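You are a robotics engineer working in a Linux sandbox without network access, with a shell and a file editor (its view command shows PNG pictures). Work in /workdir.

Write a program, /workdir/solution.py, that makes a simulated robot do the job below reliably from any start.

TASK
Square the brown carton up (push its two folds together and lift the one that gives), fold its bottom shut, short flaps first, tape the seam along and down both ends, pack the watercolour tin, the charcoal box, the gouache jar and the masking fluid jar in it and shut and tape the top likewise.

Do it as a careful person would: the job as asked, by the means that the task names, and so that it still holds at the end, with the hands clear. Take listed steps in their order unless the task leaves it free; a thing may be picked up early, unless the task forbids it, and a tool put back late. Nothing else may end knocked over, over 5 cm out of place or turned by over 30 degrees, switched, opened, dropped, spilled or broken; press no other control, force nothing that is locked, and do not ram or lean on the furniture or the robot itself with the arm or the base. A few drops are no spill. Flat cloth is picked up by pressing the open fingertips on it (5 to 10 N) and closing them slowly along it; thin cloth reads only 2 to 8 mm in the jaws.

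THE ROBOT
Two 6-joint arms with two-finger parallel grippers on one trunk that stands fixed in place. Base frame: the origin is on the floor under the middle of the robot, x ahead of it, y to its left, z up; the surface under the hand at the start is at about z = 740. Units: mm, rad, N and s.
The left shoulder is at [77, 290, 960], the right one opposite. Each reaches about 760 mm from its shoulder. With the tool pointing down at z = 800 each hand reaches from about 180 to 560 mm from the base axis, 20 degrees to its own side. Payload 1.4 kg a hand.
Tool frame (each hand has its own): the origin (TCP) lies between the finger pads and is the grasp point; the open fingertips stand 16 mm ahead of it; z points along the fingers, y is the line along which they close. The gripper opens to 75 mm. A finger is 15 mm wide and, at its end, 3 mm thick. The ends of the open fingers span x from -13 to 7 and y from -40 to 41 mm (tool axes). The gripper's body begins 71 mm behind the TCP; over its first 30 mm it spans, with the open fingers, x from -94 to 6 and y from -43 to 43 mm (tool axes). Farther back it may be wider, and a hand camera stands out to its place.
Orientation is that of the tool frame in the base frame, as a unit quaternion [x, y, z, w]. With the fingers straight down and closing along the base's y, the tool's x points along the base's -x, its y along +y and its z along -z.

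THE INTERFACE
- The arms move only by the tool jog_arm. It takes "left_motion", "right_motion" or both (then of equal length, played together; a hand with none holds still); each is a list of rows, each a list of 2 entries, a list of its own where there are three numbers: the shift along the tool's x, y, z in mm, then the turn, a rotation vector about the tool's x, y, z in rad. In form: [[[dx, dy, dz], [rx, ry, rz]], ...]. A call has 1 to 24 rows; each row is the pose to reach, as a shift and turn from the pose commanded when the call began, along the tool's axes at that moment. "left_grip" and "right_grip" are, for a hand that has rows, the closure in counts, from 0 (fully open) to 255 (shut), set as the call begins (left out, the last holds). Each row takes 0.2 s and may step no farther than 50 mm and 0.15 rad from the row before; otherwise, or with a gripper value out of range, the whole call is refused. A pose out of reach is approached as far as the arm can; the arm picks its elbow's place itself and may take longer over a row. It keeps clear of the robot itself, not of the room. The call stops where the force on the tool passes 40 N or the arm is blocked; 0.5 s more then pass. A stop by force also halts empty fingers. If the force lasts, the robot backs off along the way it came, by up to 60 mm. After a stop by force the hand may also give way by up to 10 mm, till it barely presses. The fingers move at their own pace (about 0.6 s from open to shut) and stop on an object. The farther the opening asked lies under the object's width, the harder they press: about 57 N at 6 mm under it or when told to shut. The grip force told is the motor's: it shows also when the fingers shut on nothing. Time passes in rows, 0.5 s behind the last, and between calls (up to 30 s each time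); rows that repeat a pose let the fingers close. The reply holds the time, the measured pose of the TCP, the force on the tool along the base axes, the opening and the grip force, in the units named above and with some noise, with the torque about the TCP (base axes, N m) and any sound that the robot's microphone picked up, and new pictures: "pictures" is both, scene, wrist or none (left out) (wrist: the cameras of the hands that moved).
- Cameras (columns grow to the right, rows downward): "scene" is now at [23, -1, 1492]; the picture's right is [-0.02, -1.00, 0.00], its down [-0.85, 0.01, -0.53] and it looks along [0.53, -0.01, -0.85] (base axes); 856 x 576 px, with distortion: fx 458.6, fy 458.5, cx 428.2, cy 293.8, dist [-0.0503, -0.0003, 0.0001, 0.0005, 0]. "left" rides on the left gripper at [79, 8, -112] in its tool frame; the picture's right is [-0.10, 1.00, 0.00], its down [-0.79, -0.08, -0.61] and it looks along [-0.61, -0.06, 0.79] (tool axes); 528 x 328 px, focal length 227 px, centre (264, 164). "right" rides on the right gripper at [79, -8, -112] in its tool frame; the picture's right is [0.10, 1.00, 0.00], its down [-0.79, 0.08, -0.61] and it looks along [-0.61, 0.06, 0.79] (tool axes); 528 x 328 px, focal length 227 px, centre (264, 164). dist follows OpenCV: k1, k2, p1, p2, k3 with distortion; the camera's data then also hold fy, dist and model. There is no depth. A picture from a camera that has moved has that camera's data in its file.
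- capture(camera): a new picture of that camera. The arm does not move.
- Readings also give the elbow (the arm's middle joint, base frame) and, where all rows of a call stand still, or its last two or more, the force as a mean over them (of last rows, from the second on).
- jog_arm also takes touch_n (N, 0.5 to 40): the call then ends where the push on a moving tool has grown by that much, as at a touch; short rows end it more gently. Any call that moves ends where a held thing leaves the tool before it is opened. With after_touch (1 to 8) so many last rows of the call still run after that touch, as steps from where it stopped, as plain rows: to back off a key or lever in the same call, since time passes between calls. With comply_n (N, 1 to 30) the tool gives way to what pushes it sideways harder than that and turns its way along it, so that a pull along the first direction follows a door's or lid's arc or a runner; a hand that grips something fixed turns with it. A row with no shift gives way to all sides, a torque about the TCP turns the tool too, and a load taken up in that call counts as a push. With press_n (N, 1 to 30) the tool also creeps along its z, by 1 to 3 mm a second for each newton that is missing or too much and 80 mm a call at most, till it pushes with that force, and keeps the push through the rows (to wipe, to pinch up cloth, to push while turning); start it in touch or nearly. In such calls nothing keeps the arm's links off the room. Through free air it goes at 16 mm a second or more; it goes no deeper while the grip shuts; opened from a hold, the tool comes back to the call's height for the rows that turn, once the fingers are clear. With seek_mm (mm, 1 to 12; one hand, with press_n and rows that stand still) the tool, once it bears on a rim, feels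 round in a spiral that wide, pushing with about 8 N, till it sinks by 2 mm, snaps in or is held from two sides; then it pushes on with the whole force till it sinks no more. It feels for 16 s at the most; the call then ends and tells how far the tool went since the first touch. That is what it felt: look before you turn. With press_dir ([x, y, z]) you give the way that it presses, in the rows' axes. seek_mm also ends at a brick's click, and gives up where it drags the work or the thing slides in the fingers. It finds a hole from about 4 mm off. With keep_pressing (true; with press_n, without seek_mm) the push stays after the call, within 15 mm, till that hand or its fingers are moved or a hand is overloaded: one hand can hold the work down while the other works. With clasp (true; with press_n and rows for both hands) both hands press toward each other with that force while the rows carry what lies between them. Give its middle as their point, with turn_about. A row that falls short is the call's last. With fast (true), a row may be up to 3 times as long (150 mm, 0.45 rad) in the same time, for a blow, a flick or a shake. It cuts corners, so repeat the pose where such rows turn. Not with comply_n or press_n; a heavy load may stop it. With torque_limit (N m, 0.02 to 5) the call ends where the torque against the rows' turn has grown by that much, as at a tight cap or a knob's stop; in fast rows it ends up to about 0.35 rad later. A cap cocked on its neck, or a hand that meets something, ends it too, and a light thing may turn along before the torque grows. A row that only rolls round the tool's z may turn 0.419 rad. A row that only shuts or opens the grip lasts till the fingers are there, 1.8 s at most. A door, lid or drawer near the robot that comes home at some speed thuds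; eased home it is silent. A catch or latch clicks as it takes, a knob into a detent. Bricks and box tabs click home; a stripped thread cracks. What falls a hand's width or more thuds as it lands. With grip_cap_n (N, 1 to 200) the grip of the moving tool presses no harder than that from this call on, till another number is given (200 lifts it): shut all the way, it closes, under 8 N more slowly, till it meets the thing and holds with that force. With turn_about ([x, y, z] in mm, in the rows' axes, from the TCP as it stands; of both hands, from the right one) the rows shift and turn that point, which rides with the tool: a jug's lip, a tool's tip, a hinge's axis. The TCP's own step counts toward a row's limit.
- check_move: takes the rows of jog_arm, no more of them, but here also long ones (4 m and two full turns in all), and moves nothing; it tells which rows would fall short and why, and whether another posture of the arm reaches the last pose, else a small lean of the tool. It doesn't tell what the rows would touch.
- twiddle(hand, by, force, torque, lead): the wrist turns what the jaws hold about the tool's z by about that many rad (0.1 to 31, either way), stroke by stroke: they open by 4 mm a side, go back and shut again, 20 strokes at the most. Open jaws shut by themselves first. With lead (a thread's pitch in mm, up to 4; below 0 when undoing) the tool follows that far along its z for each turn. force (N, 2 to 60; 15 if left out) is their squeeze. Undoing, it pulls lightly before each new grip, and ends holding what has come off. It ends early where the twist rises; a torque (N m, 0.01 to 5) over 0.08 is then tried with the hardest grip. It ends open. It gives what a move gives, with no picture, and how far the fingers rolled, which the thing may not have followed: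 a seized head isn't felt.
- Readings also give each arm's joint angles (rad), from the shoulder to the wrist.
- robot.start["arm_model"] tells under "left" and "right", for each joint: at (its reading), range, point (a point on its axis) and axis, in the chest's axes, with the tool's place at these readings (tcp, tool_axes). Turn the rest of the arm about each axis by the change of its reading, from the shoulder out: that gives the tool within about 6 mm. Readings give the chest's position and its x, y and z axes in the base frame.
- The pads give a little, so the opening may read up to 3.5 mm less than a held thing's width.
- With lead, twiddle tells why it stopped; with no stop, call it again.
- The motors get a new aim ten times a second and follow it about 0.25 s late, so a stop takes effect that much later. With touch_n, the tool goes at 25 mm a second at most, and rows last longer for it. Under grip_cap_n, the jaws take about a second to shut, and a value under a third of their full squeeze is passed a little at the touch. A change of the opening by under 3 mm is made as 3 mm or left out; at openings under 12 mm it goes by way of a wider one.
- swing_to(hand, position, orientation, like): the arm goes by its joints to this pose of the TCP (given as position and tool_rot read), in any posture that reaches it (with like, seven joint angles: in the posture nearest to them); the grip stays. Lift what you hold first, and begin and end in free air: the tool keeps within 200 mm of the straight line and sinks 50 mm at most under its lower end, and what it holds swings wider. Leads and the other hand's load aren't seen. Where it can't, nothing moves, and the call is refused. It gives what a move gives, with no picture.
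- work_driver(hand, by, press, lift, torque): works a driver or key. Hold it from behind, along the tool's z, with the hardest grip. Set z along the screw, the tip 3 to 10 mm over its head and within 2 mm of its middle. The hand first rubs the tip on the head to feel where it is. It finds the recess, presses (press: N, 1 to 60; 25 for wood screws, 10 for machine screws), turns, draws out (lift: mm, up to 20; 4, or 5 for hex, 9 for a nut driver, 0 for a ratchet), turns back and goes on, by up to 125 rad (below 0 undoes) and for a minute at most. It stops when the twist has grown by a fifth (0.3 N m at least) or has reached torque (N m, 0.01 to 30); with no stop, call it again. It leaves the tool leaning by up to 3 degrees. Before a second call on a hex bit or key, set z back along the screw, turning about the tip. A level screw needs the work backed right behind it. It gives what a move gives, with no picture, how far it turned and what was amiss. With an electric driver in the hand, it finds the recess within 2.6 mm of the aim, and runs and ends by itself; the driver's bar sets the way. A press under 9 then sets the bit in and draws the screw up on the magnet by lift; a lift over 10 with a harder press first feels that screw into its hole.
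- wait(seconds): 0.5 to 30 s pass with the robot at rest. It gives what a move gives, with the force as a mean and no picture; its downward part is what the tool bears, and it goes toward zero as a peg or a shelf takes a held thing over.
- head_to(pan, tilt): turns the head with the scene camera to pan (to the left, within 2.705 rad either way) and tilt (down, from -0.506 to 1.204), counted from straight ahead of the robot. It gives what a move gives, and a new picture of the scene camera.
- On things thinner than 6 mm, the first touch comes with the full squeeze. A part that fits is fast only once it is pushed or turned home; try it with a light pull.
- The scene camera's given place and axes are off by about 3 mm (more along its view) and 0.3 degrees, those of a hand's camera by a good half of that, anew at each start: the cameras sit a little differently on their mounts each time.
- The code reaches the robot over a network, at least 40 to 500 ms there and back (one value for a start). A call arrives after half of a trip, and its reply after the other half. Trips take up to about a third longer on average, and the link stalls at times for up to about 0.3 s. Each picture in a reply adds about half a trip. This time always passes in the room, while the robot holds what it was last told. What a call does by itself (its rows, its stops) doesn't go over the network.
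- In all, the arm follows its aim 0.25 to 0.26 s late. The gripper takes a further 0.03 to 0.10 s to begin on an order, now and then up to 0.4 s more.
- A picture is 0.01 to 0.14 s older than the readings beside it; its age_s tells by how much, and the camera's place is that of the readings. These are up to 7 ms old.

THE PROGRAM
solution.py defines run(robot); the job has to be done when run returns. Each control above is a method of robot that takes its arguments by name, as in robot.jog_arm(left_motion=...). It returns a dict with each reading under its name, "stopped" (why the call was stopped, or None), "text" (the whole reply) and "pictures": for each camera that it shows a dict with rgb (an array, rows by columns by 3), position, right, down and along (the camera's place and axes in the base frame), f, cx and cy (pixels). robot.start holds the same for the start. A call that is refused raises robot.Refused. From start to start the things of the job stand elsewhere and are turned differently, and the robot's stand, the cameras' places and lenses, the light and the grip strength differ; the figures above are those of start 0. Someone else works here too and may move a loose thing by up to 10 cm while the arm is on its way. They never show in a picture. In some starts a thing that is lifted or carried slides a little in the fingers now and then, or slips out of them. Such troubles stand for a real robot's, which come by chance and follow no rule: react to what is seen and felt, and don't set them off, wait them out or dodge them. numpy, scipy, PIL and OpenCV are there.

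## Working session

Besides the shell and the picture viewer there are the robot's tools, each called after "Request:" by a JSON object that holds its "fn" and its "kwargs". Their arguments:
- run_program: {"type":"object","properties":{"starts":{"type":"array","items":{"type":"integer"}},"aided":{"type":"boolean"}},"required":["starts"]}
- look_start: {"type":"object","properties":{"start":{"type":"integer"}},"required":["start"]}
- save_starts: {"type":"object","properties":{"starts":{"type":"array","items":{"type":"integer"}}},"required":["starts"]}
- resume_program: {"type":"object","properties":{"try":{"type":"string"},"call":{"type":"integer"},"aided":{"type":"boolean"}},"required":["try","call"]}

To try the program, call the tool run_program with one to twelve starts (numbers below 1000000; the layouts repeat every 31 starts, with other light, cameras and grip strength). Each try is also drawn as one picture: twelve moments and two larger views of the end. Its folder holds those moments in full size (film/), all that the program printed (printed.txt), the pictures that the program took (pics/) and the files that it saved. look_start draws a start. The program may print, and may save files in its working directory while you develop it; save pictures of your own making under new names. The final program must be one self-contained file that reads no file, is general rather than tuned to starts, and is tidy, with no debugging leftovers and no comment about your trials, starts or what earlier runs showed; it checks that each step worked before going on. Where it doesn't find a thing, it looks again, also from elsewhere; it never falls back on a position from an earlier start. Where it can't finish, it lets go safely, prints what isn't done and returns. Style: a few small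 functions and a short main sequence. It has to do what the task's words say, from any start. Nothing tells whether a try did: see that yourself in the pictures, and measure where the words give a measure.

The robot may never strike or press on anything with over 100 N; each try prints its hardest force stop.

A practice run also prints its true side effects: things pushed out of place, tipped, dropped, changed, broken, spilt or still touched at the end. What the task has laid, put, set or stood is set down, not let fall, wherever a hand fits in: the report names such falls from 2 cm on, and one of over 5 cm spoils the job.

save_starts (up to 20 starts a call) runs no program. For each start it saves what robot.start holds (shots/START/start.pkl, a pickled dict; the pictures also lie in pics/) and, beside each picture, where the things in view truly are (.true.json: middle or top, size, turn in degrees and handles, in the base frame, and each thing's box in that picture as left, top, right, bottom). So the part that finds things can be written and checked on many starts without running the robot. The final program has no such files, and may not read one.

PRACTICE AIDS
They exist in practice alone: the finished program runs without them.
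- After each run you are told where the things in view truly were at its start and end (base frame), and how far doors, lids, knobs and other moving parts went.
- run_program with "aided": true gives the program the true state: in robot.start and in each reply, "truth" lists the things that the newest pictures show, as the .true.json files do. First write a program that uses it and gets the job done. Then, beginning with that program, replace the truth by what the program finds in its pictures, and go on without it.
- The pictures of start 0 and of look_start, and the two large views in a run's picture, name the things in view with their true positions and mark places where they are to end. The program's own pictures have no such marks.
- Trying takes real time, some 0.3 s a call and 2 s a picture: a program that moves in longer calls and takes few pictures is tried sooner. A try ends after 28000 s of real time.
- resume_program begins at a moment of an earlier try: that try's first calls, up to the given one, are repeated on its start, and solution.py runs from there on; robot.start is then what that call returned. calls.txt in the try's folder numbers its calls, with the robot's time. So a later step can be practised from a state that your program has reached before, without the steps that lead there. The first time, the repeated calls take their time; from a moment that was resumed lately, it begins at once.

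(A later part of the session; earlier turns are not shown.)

View /workdir/dev/a.png

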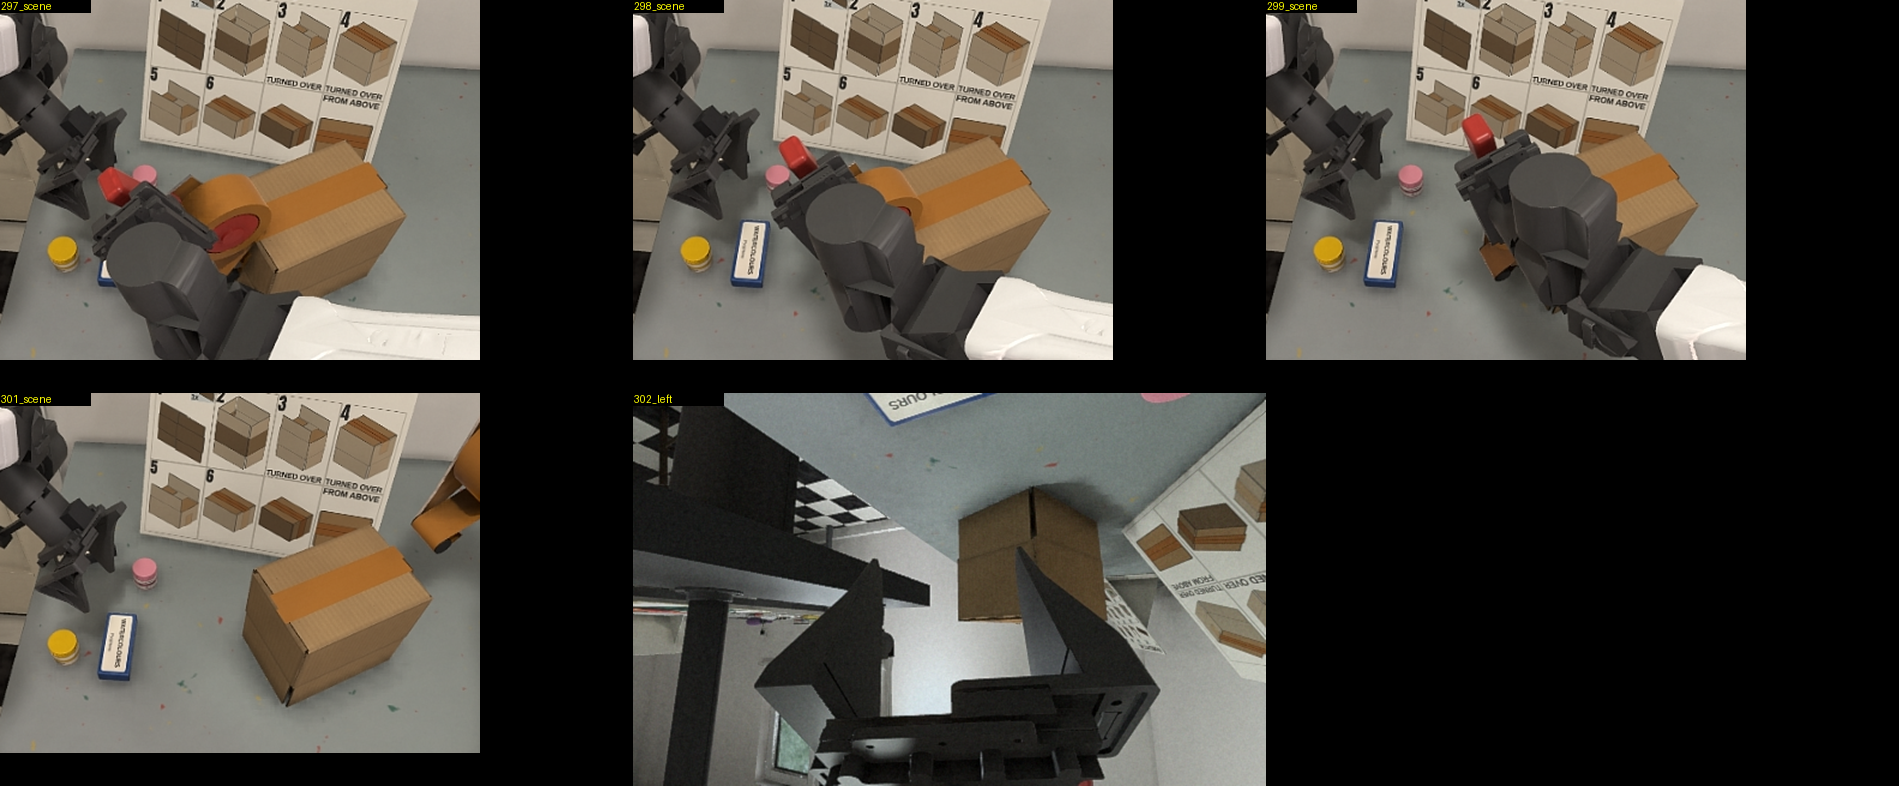

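```bash
cd /workdir; ls; ls dev; cat dev/b.sh; cat dev/lib0.py
```

```text
dev
pics
runs
shots
solution.py
start0
a.png
b.sh
cal.py
cal2.py
col.py
dry.py
e1.py
e10.py
e11.py
e12.py
e13.py
e14.py
e15.py
e16.py
e17.py
e18.py
e19.py
e2.py
e20.py
e21.py
e22.py
e23.py
e24.py
e25.py
e26.py
e27.py
e28.py
e29.py
e3.py
e4.py
e5.py
e6.py
e7.py
e8.py
e9.py
g0.py
geo.py
k0.py
lib0.py
lib1.py
ov.py
s1.py
s10.py
s11.py
s2.py
s3.py
s4.py
s5.py
s6.py
s7.py
s8.py
s9.py
sheet.py
t1.py
t2.py
t3.py
tab.py
ut.py
x.py
#!/bin/bash
# b.sh exp.py [runnumber call]
cd /workdir; cat dev/lib0.py dev/lib1.py "$1" > solution.py
if [ -n "$2" ]; then python3 -c "
import pickle,base64,glob
d=glob.glob('runs/$2_*')[0]; print(d)
open('solution.py','a').write('STATE = %r\n'%base64.b64encode(pickle.load(open(d+'/states.pkl','rb'))[$3]).decode())"; else echo "STATE = None" >> solution.py; fi
python3 -c "import ast;ast.parse(open('solution.py').read())"
import numpy as np
import cv2
from scipy.spatial.transform import Rotation

TABLE = 740.0
UP = np.array([0.0, 0.0, 1.0])
LIMITS = np.array([[-2.583, 3.019], [-1.535, 2.059], [0.035, 3.054], [-1.535, 1.535], [0.035, 3.106], [-2.059, 2.059]])


def unit(v):
    v = np.asarray(v, float)
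    return v / np.linalg.norm(v)


def rot(axis, angle):
    return Rotation.from_rotvec(unit(axis) * angle).as_matrix()


def rotvec(R):
    return Rotation.from_matrix(R).as_rotvec()


def pose(p=(0, 0, 0), R=None):
    T = np.eye(4)
    T[:3, 3] = p
    if R is not None:
        T[:3, :3] = R
    return T


def axes(z, x=None, y=None):
    """Rotation with the given z axis and its x (or y) axis as near as can be to the given one."""
    z = unit(z)
    x = np.cross(y, z) if x is None else np.asarray(x, float)
    x = unit(x - z * (x @ z))
    return np.column_stack([x, np.cross(z, x), z])


def at(T, p):
    return np.asarray(p, float) @ T[:3, :3].T + T[:3, 3]


def inv(T):
    return pose(-T[:3, :3].T @ T[:3, 3], T[:3, :3].T)


def blend(A, B, s):
    R = A[:3, :3] @ Rotation.from_rotvec(s * rotvec(A[:3, :3].T @ B[:3, :3])).as_matrix()
    return pose(A[:3, 3] + s * (B[:3, 3] - A[:3, 3]), R)


def Rx(a):
    c, s = np.cos(a), np.sin(a)
    return np.array([[1, 0, 0], [0, c, -s], [0, s, c]])


def Ry(a):
    c, s = np.cos(a), np.sin(a)
    return np.array([[c, 0, s], [0, 1, 0], [-s, 0, c]])


def Rz(a):
    c, s = np.cos(a), np.sin(a)
    return np.array([[c, -s, 0], [s, c, 0], [0, 0, 1]])


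TOOL0 = np.array([[0.0, 0, 1], [0, 1, 0], [-1, 0, 0]])


def chain(side, q):
    """Shoulder, elbow, wrist pitch and wrist yaw points, and the tool's pose. side: +1 left, -1 right."""
    R = Rz(-side * q[0])
    p0 = np.array([60, 300 * side, 960.0]) + R @ [20, 0, 0]
    p1 = p0 + R @ Ry(q[1]) @ [0, 0, 264]
    p2 = p1 + R @ Ry(q[1] + q[2] - np.pi / 2) @ [245, 0, 60]
    R = R @ Ry(q[1] + q[2] - np.pi / 2 + q[3])
    p3 = p2 + R @ [74, 0, 0]
    R = R @ Rz(side * (q[4] - np.pi / 2)) @ Rx(-side * q[5]) @ TOOL0
    return np.array([p0, p1, p2, p3]), pose(p3 + R @ [44, 0, 166.3], R)


def fk(side, q):
    return chain(side, q)[1]


def ik(side, T):
    """Joint angles for a tool pose (limits not applied), or None if it is too far."""
    w = at(T, [-44, 0, -166.3]) - [60, 300 * side, 960]
    yaw = np.arctan2(w[1], w[0])
    M = Rz(-yaw) @ T[:3, :3] @ TOOL0.T
    side_turn = np.arcsin(np.clip(M[1, 0], -1, 1))
    pitch = np.arctan2(-M[2, 0], M[0, 0])
    N = (Ry(pitch) @ Rz(side_turn)).T @ M
    roll = np.arctan2(N[2, 1], N[1, 1])
    r, h = np.hypot(w[0], w[1]) - 20 - 74 * np.cos(pitch), w[2] + 74 * np.sin(pitch)
    fore = np.hypot(245, 60)
    c = (r * r + h * h - 264 ** 2 - fore ** 2) / (2 * 264 * fore)
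    if abs(c) > 1:
        return None
    bend = np.arccos(c)
    q1 = np.arctan2(r, h) - np.arctan2(fore * np.sin(bend), 264 + fore * c)
    q2 = bend + np.arctan2(60, 245)
    return np.array([-side * yaw, q1, q2, pitch - q1 - q2 + np.pi / 2, np.pi / 2 + side * side_turn, -side * roll])


def slack(side, T):
    """How far (rad) the pose keeps from the nearest joint limit; below 0 it is out of reach."""
    q = ik(side, T)
    if q is None:
        return -1.0
    return min((q - LIMITS[:, 0]).min(), (LIMITS[:, 1] - q).min(), q[2] - 0.3)
```

```bash
cd /workdir/dev; cat lib1.py; cat g0.py
```

```text
import pickle, os
np.set_printoptions(precision=1, suppress=True, linewidth=200)
SIDE = {'left': 1, 'right': -1}
CAM = {'left': pose([79, 7.6, -111.8], np.array([[-.098, .995, 0], [-.787, -.078, -.612], [-.609, -.06, .791]]).T),
       'right': pose([79, -7.6, -111.8], np.array([[.098, .995, 0], [-.787, .078, -.612], [-.609, .06, .791]]).T)}
DOWN = axes([0, 0, -1], [-1, 0, 0])
STIFF = np.array([80, 80, 80, 10, 10, 10.0])
RUB = np.array([5, 20, 14, 11, 9, 10]) * 1e-3
CAL1 = {'left': ([17, -5, 15, 15, 26, 2], [13, 1, 0]), 'right': ([11, 18, -16, 14, 29, 46], [4, -1, 0])}


def jacobian(side, q):
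    T = fk(side, q)
    cols = []
    for d in np.eye(6) * 1e-5:
        U = fk(side, q + d)
        cols.append(np.r_[(U[:3, 3] - T[:3, 3]) / 1000, rotvec(U[:3, :3] @ T[:3, :3].T)] / 1e-5)
    return np.array(cols).T


class Arm:
    def __init__(s, h):
        s.h, s.side = h, SIDE[h]
        s.off, s.shift = np.array(CAL1[h][0]) * 1e-3, np.array(CAL1[h][1], float)
        s.sense, s.bias, s.load = np.zeros(6), np.zeros(6), None

    def true(s, q):
        return pose(s.shift) @ fk(s.side, q + s.off)

    def solve(s, T):
        U = pose(-s.shift) @ T
        if slack(s.side, U) < 0:
            raise RuntimeError(f'{s.h} out of reach {T[:3,3]} {ik(s.side,U)}')
        return ik(s.side, U) - s.off

    def sag(s, q):
        W = np.zeros(6)
        R = fk(s.side, q)[:3, :3]
        for l in (s.load, getattr(s, 'push', None)):
            if l is not None:
                W += np.r_[l[0], np.cross(R @ l[1] / 1000, l[0])]
        return jacobian(s.side, q).T @ W / STIFF if W.any() else 0

    def aim(s, T):
        q = s.solve(T)
        s.sense = np.clip(s.sense + (q - s.want) / 0.003, -1, 1)
        s.bias = s.bias * np.exp(-np.abs(q - s.want) / 0.15)
        s.want, s.goal = q, T
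        return fk(s.side, np.clip(q + s.bias + RUB * s.sense + s.sag(q), LIMITS[:, 0] + .004, LIMITS[:, 1] - .004))


class Rig:
    def __init__(s, robot):
        s.robot = robot
        s.r = robot.start
        s.log = []
        s.arm = {h: Arm(h) for h in SIDE}
        s.n = 0
        s.things, s.mem, s.states = {}, {}, {}
        s.note(s.r)
        for h in SIDE:
            s.sync(h)

    def note(s, r):
        s.things.update(s.truth(r))

    def q(s, h):
        return np.delete(s.r[h + '_joint angles'], 2)

    def read(s, h):
        return pose(s.r[h + '_position'], Rotation.from_quat(s.r[h + '_tool_rot']).as_matrix())

    def pose(s, h):
        return s.goal(h) if os.environ.get('DRY') and hasattr(s.arm[h],'goal') else s.arm[h].true(s.q(h))

    def goal(s, h):
        return s.arm[h].goal

    def sync(s, h):
        a = s.arm[h]
        a.cmd, a.want, a.goal, a.sense, a.bias = s.read(h), s.q(h), s.pose(h), np.zeros(6), np.zeros(6)

    def call(s, name, **kw):
        r = getattr(s.robot, name)(**kw)
        s.r = {**s.r, **r} if name == 'capture' else r
        s.n += 1
        s.note(r)
        s.log.append((name, kw, {k: v for k, v in s.r.items() if k != 'pictures'}, {h: s.arm[h].cmd.copy() for h in SIDE}))
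        s.states[s.n] = pickle.dumps(dict(n=s.n, things=s.things, mem=s.mem, arms={h: dict(vars(a)) for h, a in s.arm.items()}))
        return s.r

    def save(s):
        pickle.dump(s.log, open('log.pkl', 'wb'))
        pickle.dump(s.states, open('states.pkl', 'wb'))

    def restore(s, st):
        s.n, s.things, s.mem = st['n'], st['things'], st['mem']
        for h in SIDE:
            vars(s.arm[h]).update(st['arms'][h])

    def swing(s, h, T):
        a = s.arm[h]
        a.cmd = T = a.aim(T)
        return s.call('swing_to', hand=h, position=T[:3, 3].tolist(), orientation=Rotation.from_matrix(T[:3, :3]).as_quat().tolist())

    def send(s, rows, **kw):
        """rows: commanded poses for each hand."""
        for h in rows:
            rows[h] = [s.arm[h].cmd] + rows[h]
        out = {h: [] for h in rows}
        for i in range(len(rows[h]) - 1):
            k = max(max(np.linalg.norm(w[i + 1][:3, 3] - w[i][:3, 3]) / 49, np.linalg.norm(rotvec(w[i][:3, :3].T @ w[i + 1][:3, :3])) / 0.148) for w in rows.values())
            k = max(1, int(np.ceil(k)))
            for h, w in rows.items():
                out[h] += [blend(w[i], w[i + 1], j / k) for j in range(1, k + 1)]
        total = len(out[h])
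        pics = kw.pop('pictures', None)
        for a in range(0, total, 24):
            args = dict(kw)
            if pics and a + 24 >= total:
                args['pictures'] = pics
            for h in rows:
                rel = [inv(s.arm[h].cmd) @ T for T in out[h][a:a + 24]]
                args[h + '_motion'] = [[T[:3, 3].tolist(), rotvec(T[:3, :3]).tolist()] for T in rel]
                s.arm[h].cmd = out[h][a:a + 24][-1]
            s.call('jog_arm', **args)
            for k in s.r:
                if 'out of reach' in k or 'short' in k:
                    raise RuntimeError(f'SHORT {s.n} {k} {s.r[k]}')
            if s.r['stopped']:
                print('STOPPED', s.n, s.r['stopped'])
                for h in rows:
                    s.sync(h)
                s.states[s.n] = pickle.dumps(dict(n=s.n, things=s.things, mem=s.mem, arms={h: dict(vars(a)) for h, a in s.arm.items()}))
                break
        return s.r

    def move(s, left=None, right=None, step=25, turn=0.09, hold=1, settle=0, **kw):
        way = {h: [s.goal(h)] + (list(p) if isinstance(p, list) else [p]) for h, p in (('left', left), ('right', right)) if p is not None}
        n = max(len(w) for w in way.values())
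        for w in way.values():
            w += [w[-1]] * (n - len(w))
        rows = {h: [] for h in way}
        for i in range(n - 1):
            k = max(max(np.linalg.norm(w[i + 1][:3, 3] - w[i][:3, 3]) / step, np.linalg.norm(rotvec(w[i][:3, :3].T @ w[i + 1][:3, :3])) / turn) for w in way.values())
            k = max(1, int(np.ceil(k - 1e-6)))
            for h, w in way.items():
                rows[h] += [s.arm[h].aim(blend(w[i], w[i + 1], j / k)) for j in range(1, k + 1)]
        for h in way:
            rows[h] += [rows[h][-1]] * hold
        pics = kw.pop('pictures', None) if settle or kw.get('pictures') is None else None
        s.send(rows, **kw)
        for i in range(settle):
            s.settle(way, **({'pictures': pics} if pics and i == settle - 1 else {}))
        return s.r

    def travel(s, left=None, right=None, **kw):
        way = {}
        for h, p in (('left', left), ('right', right)):
            if p is not None:
                a = s.arm[h]
                qs = [a.want] + [a.solve(T) for T in (p if isinstance(p, list) else [p])]
                way[h] = [a.true(u + (v - u) * t) for u, v in zip(qs, qs[1:]) for t in np.linspace(0, 1, 9)[1:]]
        return s.move(**way, **{'step': 48, 'turn': .145, **kw})

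    def settle(s, hands, **kw):
        rows = {}
        for h in hands:
            a = s.arm[h]
            e = (a.want - s.q(h)) * (not os.environ.get('DRY'))
            big = np.abs(e) > np.array([2, 2, 2, 4, 4, 6]) * 1e-3
            a.sense = np.where(big, np.sign(e), a.sense)
            a.bias = a.bias + e * big
            rows[h] = [a.aim(a.goal)] * 2
        s.send(rows, **kw)

    def grip(s, h, width, **kw):
        return s.move(**{h: s.goal(h), h + '_grip': int(round(255 * (1 - width / 75)))}, hold=3, **kw)

    def show(s, tag='', hands=SIDE):
        o = f'{tag} #{s.n}'
        for h in hands:
            T, G = s.pose(h), s.goal(h)
            I = lambda v: ','.join('%d' % round(x) for x in v)
            o += f" | {h[0]} p {I(T[:3,3])} off {I(T[:3,3]-G[:3,3])} deg {I(np.degrees(rotvec(T[:3,:3]@G[:3,:3].T)))} F {I(s.r[h+'_contact_force'])} w {s.r[h+'_width']}"
        print(o)

    def truth(s, r=None):
        return {t['name'].replace('brown carton ', ''): t for t in (r or s.r).get('truth', [])}

    def angles(s):
        print('   ', ' '.join(''.join(w[0] if w != 'bottom' else '_' for w in k.split())+':%d'%t['now'] for k, t in sorted(s.truth().items()) if 'now' in t), s.truth().get('inside',{}).get('top'), s.truth().get('inside',{}).get('yaw'))


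def tip(p, R):
    return pose(p - 16 * R[:, 2], R)


def D(x):
    return np.radians(x)


def run(robot):
    g = Rig(robot)
    if STATE:
        import base64
        g.restore(pickle.loads(base64.b64decode(STATE)))
    try:
        main(g)
    except RuntimeError as e:
        import traceback
        print('ERR', e, [open('/workdir/solution.py').read().split('\n')[f.lineno-1].strip()[:110] for f in traceback.extract_tb(e.__traceback__)[1:3]] if os.path.exists('/workdir/solution.py') else '')
    finally:
        g.save()

ROL=np.array([141.5,-50.5,0])
def hold_at(gam,flip,gx):
    g=D(gam)
    return pose([gx,-17,-4],axes([np.sin(g),0,-np.cos(g)],x=[1 if flip else -1,0,0]))
def gunpose(p,t,th):
    n=-UP; th=D(th)
    gx=np.cos(th)*n+np.sin(th)*t; gy=np.sin(th)*n-np.cos(th)*t
    R=np.column_stack([gx,gy,np.cross(gx,gy)])
    return pose(p-R@ROL,R)
def up(T,d): return pose([0,0,d])@T
def gun(g):
    t=g.things['red tape gun']; print('   gun',t); return pose(t['centre'],Rz(D(t['yaw'])))
def look(p,eye,side):
    z=unit(np.array(p,float)-eye); x=unit(np.cross(z,UP))
    Ts=[pose(eye,np.column_stack([x,np.cross(z,x),z])@Rz(D(r)))@inv(CAM[side]) for r in (180,135,225,90,270)]
    return next((T for T in Ts if slack(SIDE[side],T)>.15),Ts[0])
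X,Y=np.eye(3)[:2]
def claspers(C,d,gap=0,toe=23,off=(0,0)):
    # C: frame with y along the carton's long axis; d: pitch of the hands
    out={}
    for h,side in SIDE.items():
        dv=np.array([np.cos(D(d)),0,-np.sin(D(d))]); e=np.cross(dv,Y)
        R=axes(-side*np.cos(D(toe))*Y+np.sin(D(toe))*dv,x=-dv)
        out[h]=C@pose(off[0]*dv+off[1]*e+side*(101+gap)*Y-R@[7,0,16],R)
    return out
def squeeze(g,F,C):
    for h,side in SIDE.items(): g.arm[h].push=(-side*F*C[:3,1],np.array([7,0,16.]))
def parts(g):
    T=g.truth()
    print('    ',' '.join(''.join(w[0] if w != 'bottom' else '_' for w in k.split())+':%d'%t['now']+('(%d,%d,%d)'%tuple(t['centre']) if 'wall' in k else '') for k, t in sorted(T.items()) if 'now' in t), 'front',[T.get('brown carton',{}).get(k) for k in ('centre','yaw','tilt')])

def cl(C,a,gap=0,off=(0,20),d0=(20,27),toe=25):
    out={}
    for (h,side),d in zip(SIDE.items(),d0):
        dv=np.array([np.cos(D(d)),0,-np.sin(D(d))])
        R=axes(-side*np.cos(D(toe))*Y+np.sin(D(toe))*dv,x=-dv)
        out[h]=C@pose(R=Ry(D(a)))@pose([off[0],side*(102+gap),off[1]]-R@[7,0,16],R)
    return out

def flaps(g):
    T=g.truth()
    print('    ',' '.join(''.join(w[0] if w != 'bottom' else '_' for w in k.split())+':%d'%t['now'] for k, t in sorted(T.items()) if 'now' in t and (abs(t['now'])>3 or 'bottom' in k) and k not in ('back wall','right wall')), [T.get('inside',{}).get(k) for k in ('top','yaw')],T.get('brown carton',{}).get('tilt'),[g.r[k] for k in g.r if 'sound' in k or 'hear' in k])
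def lean(fw,lf,x=None,y=None):
    z=unit([np.tan(D(fw)),np.tan(D(lf)),-1])
    return axes(z,y=y) if y is not None else axes(z,x=-X if x is None else x)
def aimz(az,pit,x):
    return axes([np.cos(D(pit))*np.cos(D(az)),np.cos(D(pit))*np.sin(D(az)),-np.sin(D(pit))],x=x)
def fetch(g):
    g.things.setdefault('red tape gun',dict(centre=[504,-489,769],yaw=9))
    G=gun(g); H=hold_at(0,0,-72)
    g.move(right=[pose([380,-400,950],DOWN),up(G@H,100)],step=45,turn=.14,right_grip=0)
    g.move(right=up(G@H,40),settle=1); g.move(right=G@H,settle=1,step=15)
    g.grip('right',0)
    g.arm['right'].load=(3*UP,at(inv(H),[20,0,0]))
    G2=pose([450,-420,769],Rz(D(70)))
    g.move(right=[up(G@H,40),up(G2@H,40),up(G2@H,3)],step=15)
    g.arm['right'].load=None
    g.move(right=G2@H,step=15); g.grip('right',75)
    g.things['red tape gun']=dict(centre=[450,-420,769],yaw=70); g.move(right=up(G2@H,70),pictures='both'); G=gun(g)
    H=hold_at(15,1,-48)
    mid=pose([400,-480,880],Rz(D(-20))@DOWN)
    g.move(right=[mid,up(G@H,70)],step=45,turn=.14)
    g.move(right=up(G@H,40),settle=1); g.move(right=G@H,settle=1,step=15)
    g.grip('right',0,pictures='both'); G=gun(g)
    g.mem['H']=H=inv(G)@g.pose('right'); print(H)
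    g.arm['right'].load=(3*UP,at(inv(H),[20,0,0]))
    g.move(right=up(G@H,150),pictures='scene',hold=3); g.show('lift',['right']); gun(g)
class Tape:
    def __init__(s,g,K): s.g,s.K,s.H,s.t=g,K,g.mem['H'],K[:3,1]
    def P(s,y,z,th,x=0): return gunpose(at(s.K,[x,y,z]),s.t,th)@s.H
    def st(s,tag):
        g=s.g; G=inv(s.K)@g.pose('right')@inv(s.H); print(tag,g.n,'roller',at(G,ROL).round(),'th %d'%np.degrees(np.arctan2(G[1,0],-G[2,0])),'F',g.r['right_contact_force'],'FL',g.r['left_contact_force'],end=''); flaps(g)
    def push(s,y,z): s.g.arm['right'].push=(y*s.t+z*UP,at(inv(s.H),ROL))
def park(g):
    H=g.mem['H']; G2=pose([450,-420,769],Rz(D(70)))
    g.move(right=[up(G2@H,150),up(G2@H,20)],step=35,turn=.12); g.move(right=up(G2@H,2),step=8)
    g.arm['right'].load=None; g.arm['right'].push=None
    g.move(right=G2@H,step=15); g.grip('right',75)
    g.move(right=g.goal('right')@pose([0,0,-80]),pictures='both'); gun(g)
def pivots(K,r,gap=0,toe=25,d=50,z=0):
    out={}
    dv=np.array([np.cos(D(d)),0,-np.sin(D(d))])
    for h,side in SIDE.items():
        R=axes(-side*np.cos(D(toe))*Y+np.sin(D(toe))*dv,x=-np.cross(dv,Y))@Rz(D(-side*r))
        out[h]=K@pose([0,side*(103+gap),z]-R@[-3,0,16],R)
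    return out
def hook(K,gap=0,toe=30,d=90,z=0,r=0,w=75):
    out={}
    dv=np.array([np.cos(D(d)),0,-np.sin(D(d))])
    for h,side in SIDE.items():
        R=axes(-side*np.cos(D(toe))*Y+np.sin(D(toe))*dv,x=-np.cross(dv,Y))@Rz(D(-side*r))
        out[h]=K@pose([0,side*(103+gap),z]-R@[-3,np.sign(R[:,1]@dv)*w/2,16],R)
    return out
def tips(K,gap=0,toe=50,d=80,w=12):
    out={}
    dv=np.array([np.cos(D(d)),0,-np.sin(D(d))])
    for h,side in SIDE.items():
        R=axes(-side*np.cos(D(toe))*Y+np.sin(D(toe))*dv,x=-np.cross(dv,Y))
        out[h]=K@pose([0,side*(103+gap),0]-R@[-1,-np.sign(R[:,1]@dv)*(w/2+3),14],R)
    return out
def clasp(g,K,F):
    for h,sd in SIDE.items(): g.arm[h].push=(-sd*F*K[:3,1],np.array([0,0,14.]))
def cst(g,t):
    T=g.truth(); print(t,g.n,[g.pose(h)[:3,3].round().tolist() for h in SIDE],[T.get(k,{}).get('centre') for k in ('left wall','right wall','brown carton')],T.get('brown carton',{}).get('tilt'),g.r.get('heard'))
def stroke(g,A,B,xs,zs,pz,d0=30,d1=105,F=10,toe=48):
    # A,B: frames on the table under the walls' centre before/after; xs,zs: outline about that point; pz: pivot height
    cor=np.array([[x,0,z-pz] for x in xs for z in zs]); zc=g.mem['zc']
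    def P(s,a,gap=0,lift=0):
        K=blend(A,B@pose([pz-zc,0,0]),s); h=-(cor@Ry(D(a)).T)[:,2].min()
        return tips(K@pose([0,0,h+lift]),gap,toe,d0+(d1-d0)*a/90),K
    g.travel(**P(0,0,45,70)[0],left_grip=214,right_grip=214); g.move(**P(0,0,12)[0],settle=1); g.move(**P(0,0,-1)[0],step=4)
    clasp(g,A,F); g.move(**P(0,0)[0],hold=2,pictures='scene'); cst(g,'clasp')
    for a in (0,15,30,45,60,75,90):
        T,K=P(a/90,a,0,14+a/6); clasp(g,K,F); g.move(**T,step=12,pictures='scene' if a%30==0 else None); cst(g,a)
    g.move(**P(1,90,0,-3)[0],step=8,pictures='scene'); cst(g,'down')
    clasp(g,B,0); g.move(**P(1,90,25)[0],pictures='scene'); cst(g,'off'); g.move(**P(1,90,45,70)[0])
def carry(g,A,B,z,d=48):
    A,B=up(A,z),up(B,z); P=lambda K,gap=0,lift=0: tips(up(K,lift),gap,48,d)
    g.travel(**P(A,45,70),left_grip=214,right_grip=214); g.move(**P(A,12),settle=1); g.move(**P(A,-1),step=4)
    clasp(g,A,9); g.move(**P(A),hold=2); g.move(**P(A,0,15),step=8)
    for s in (.25,.5,.75,1): K=blend(A,B,s); clasp(g,K,9); g.move(**P(K,0,15),step=15)
    g.move(**P(B,0,-2),step=8); clasp(g,B,0); g.move(**P(B,25)); g.move(**P(B,45,70),pictures='scene'); flaps(g)
def unpark(g,G):
    H=hold_at(15,1,-48)
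    g.travel(right=up(G@H,90),right_grip=0); g.move(right=up(G@H,40),settle=1); g.move(right=G@H,settle=1,step=15)
    g.grip('right',0,pictures='both'); G=gun(g)
    g.mem['H']=H=inv(G)@g.pose('right')
    g.arm['right'].load=(3*UP,at(inv(H),[20,0,0]))
    g.move(right=up(G@H,150))
def where(g,z):
    t=g.things['inside']; return pose([*t['top'][:2],z],Rz(D((t['yaw']+180)%180-90)))
```

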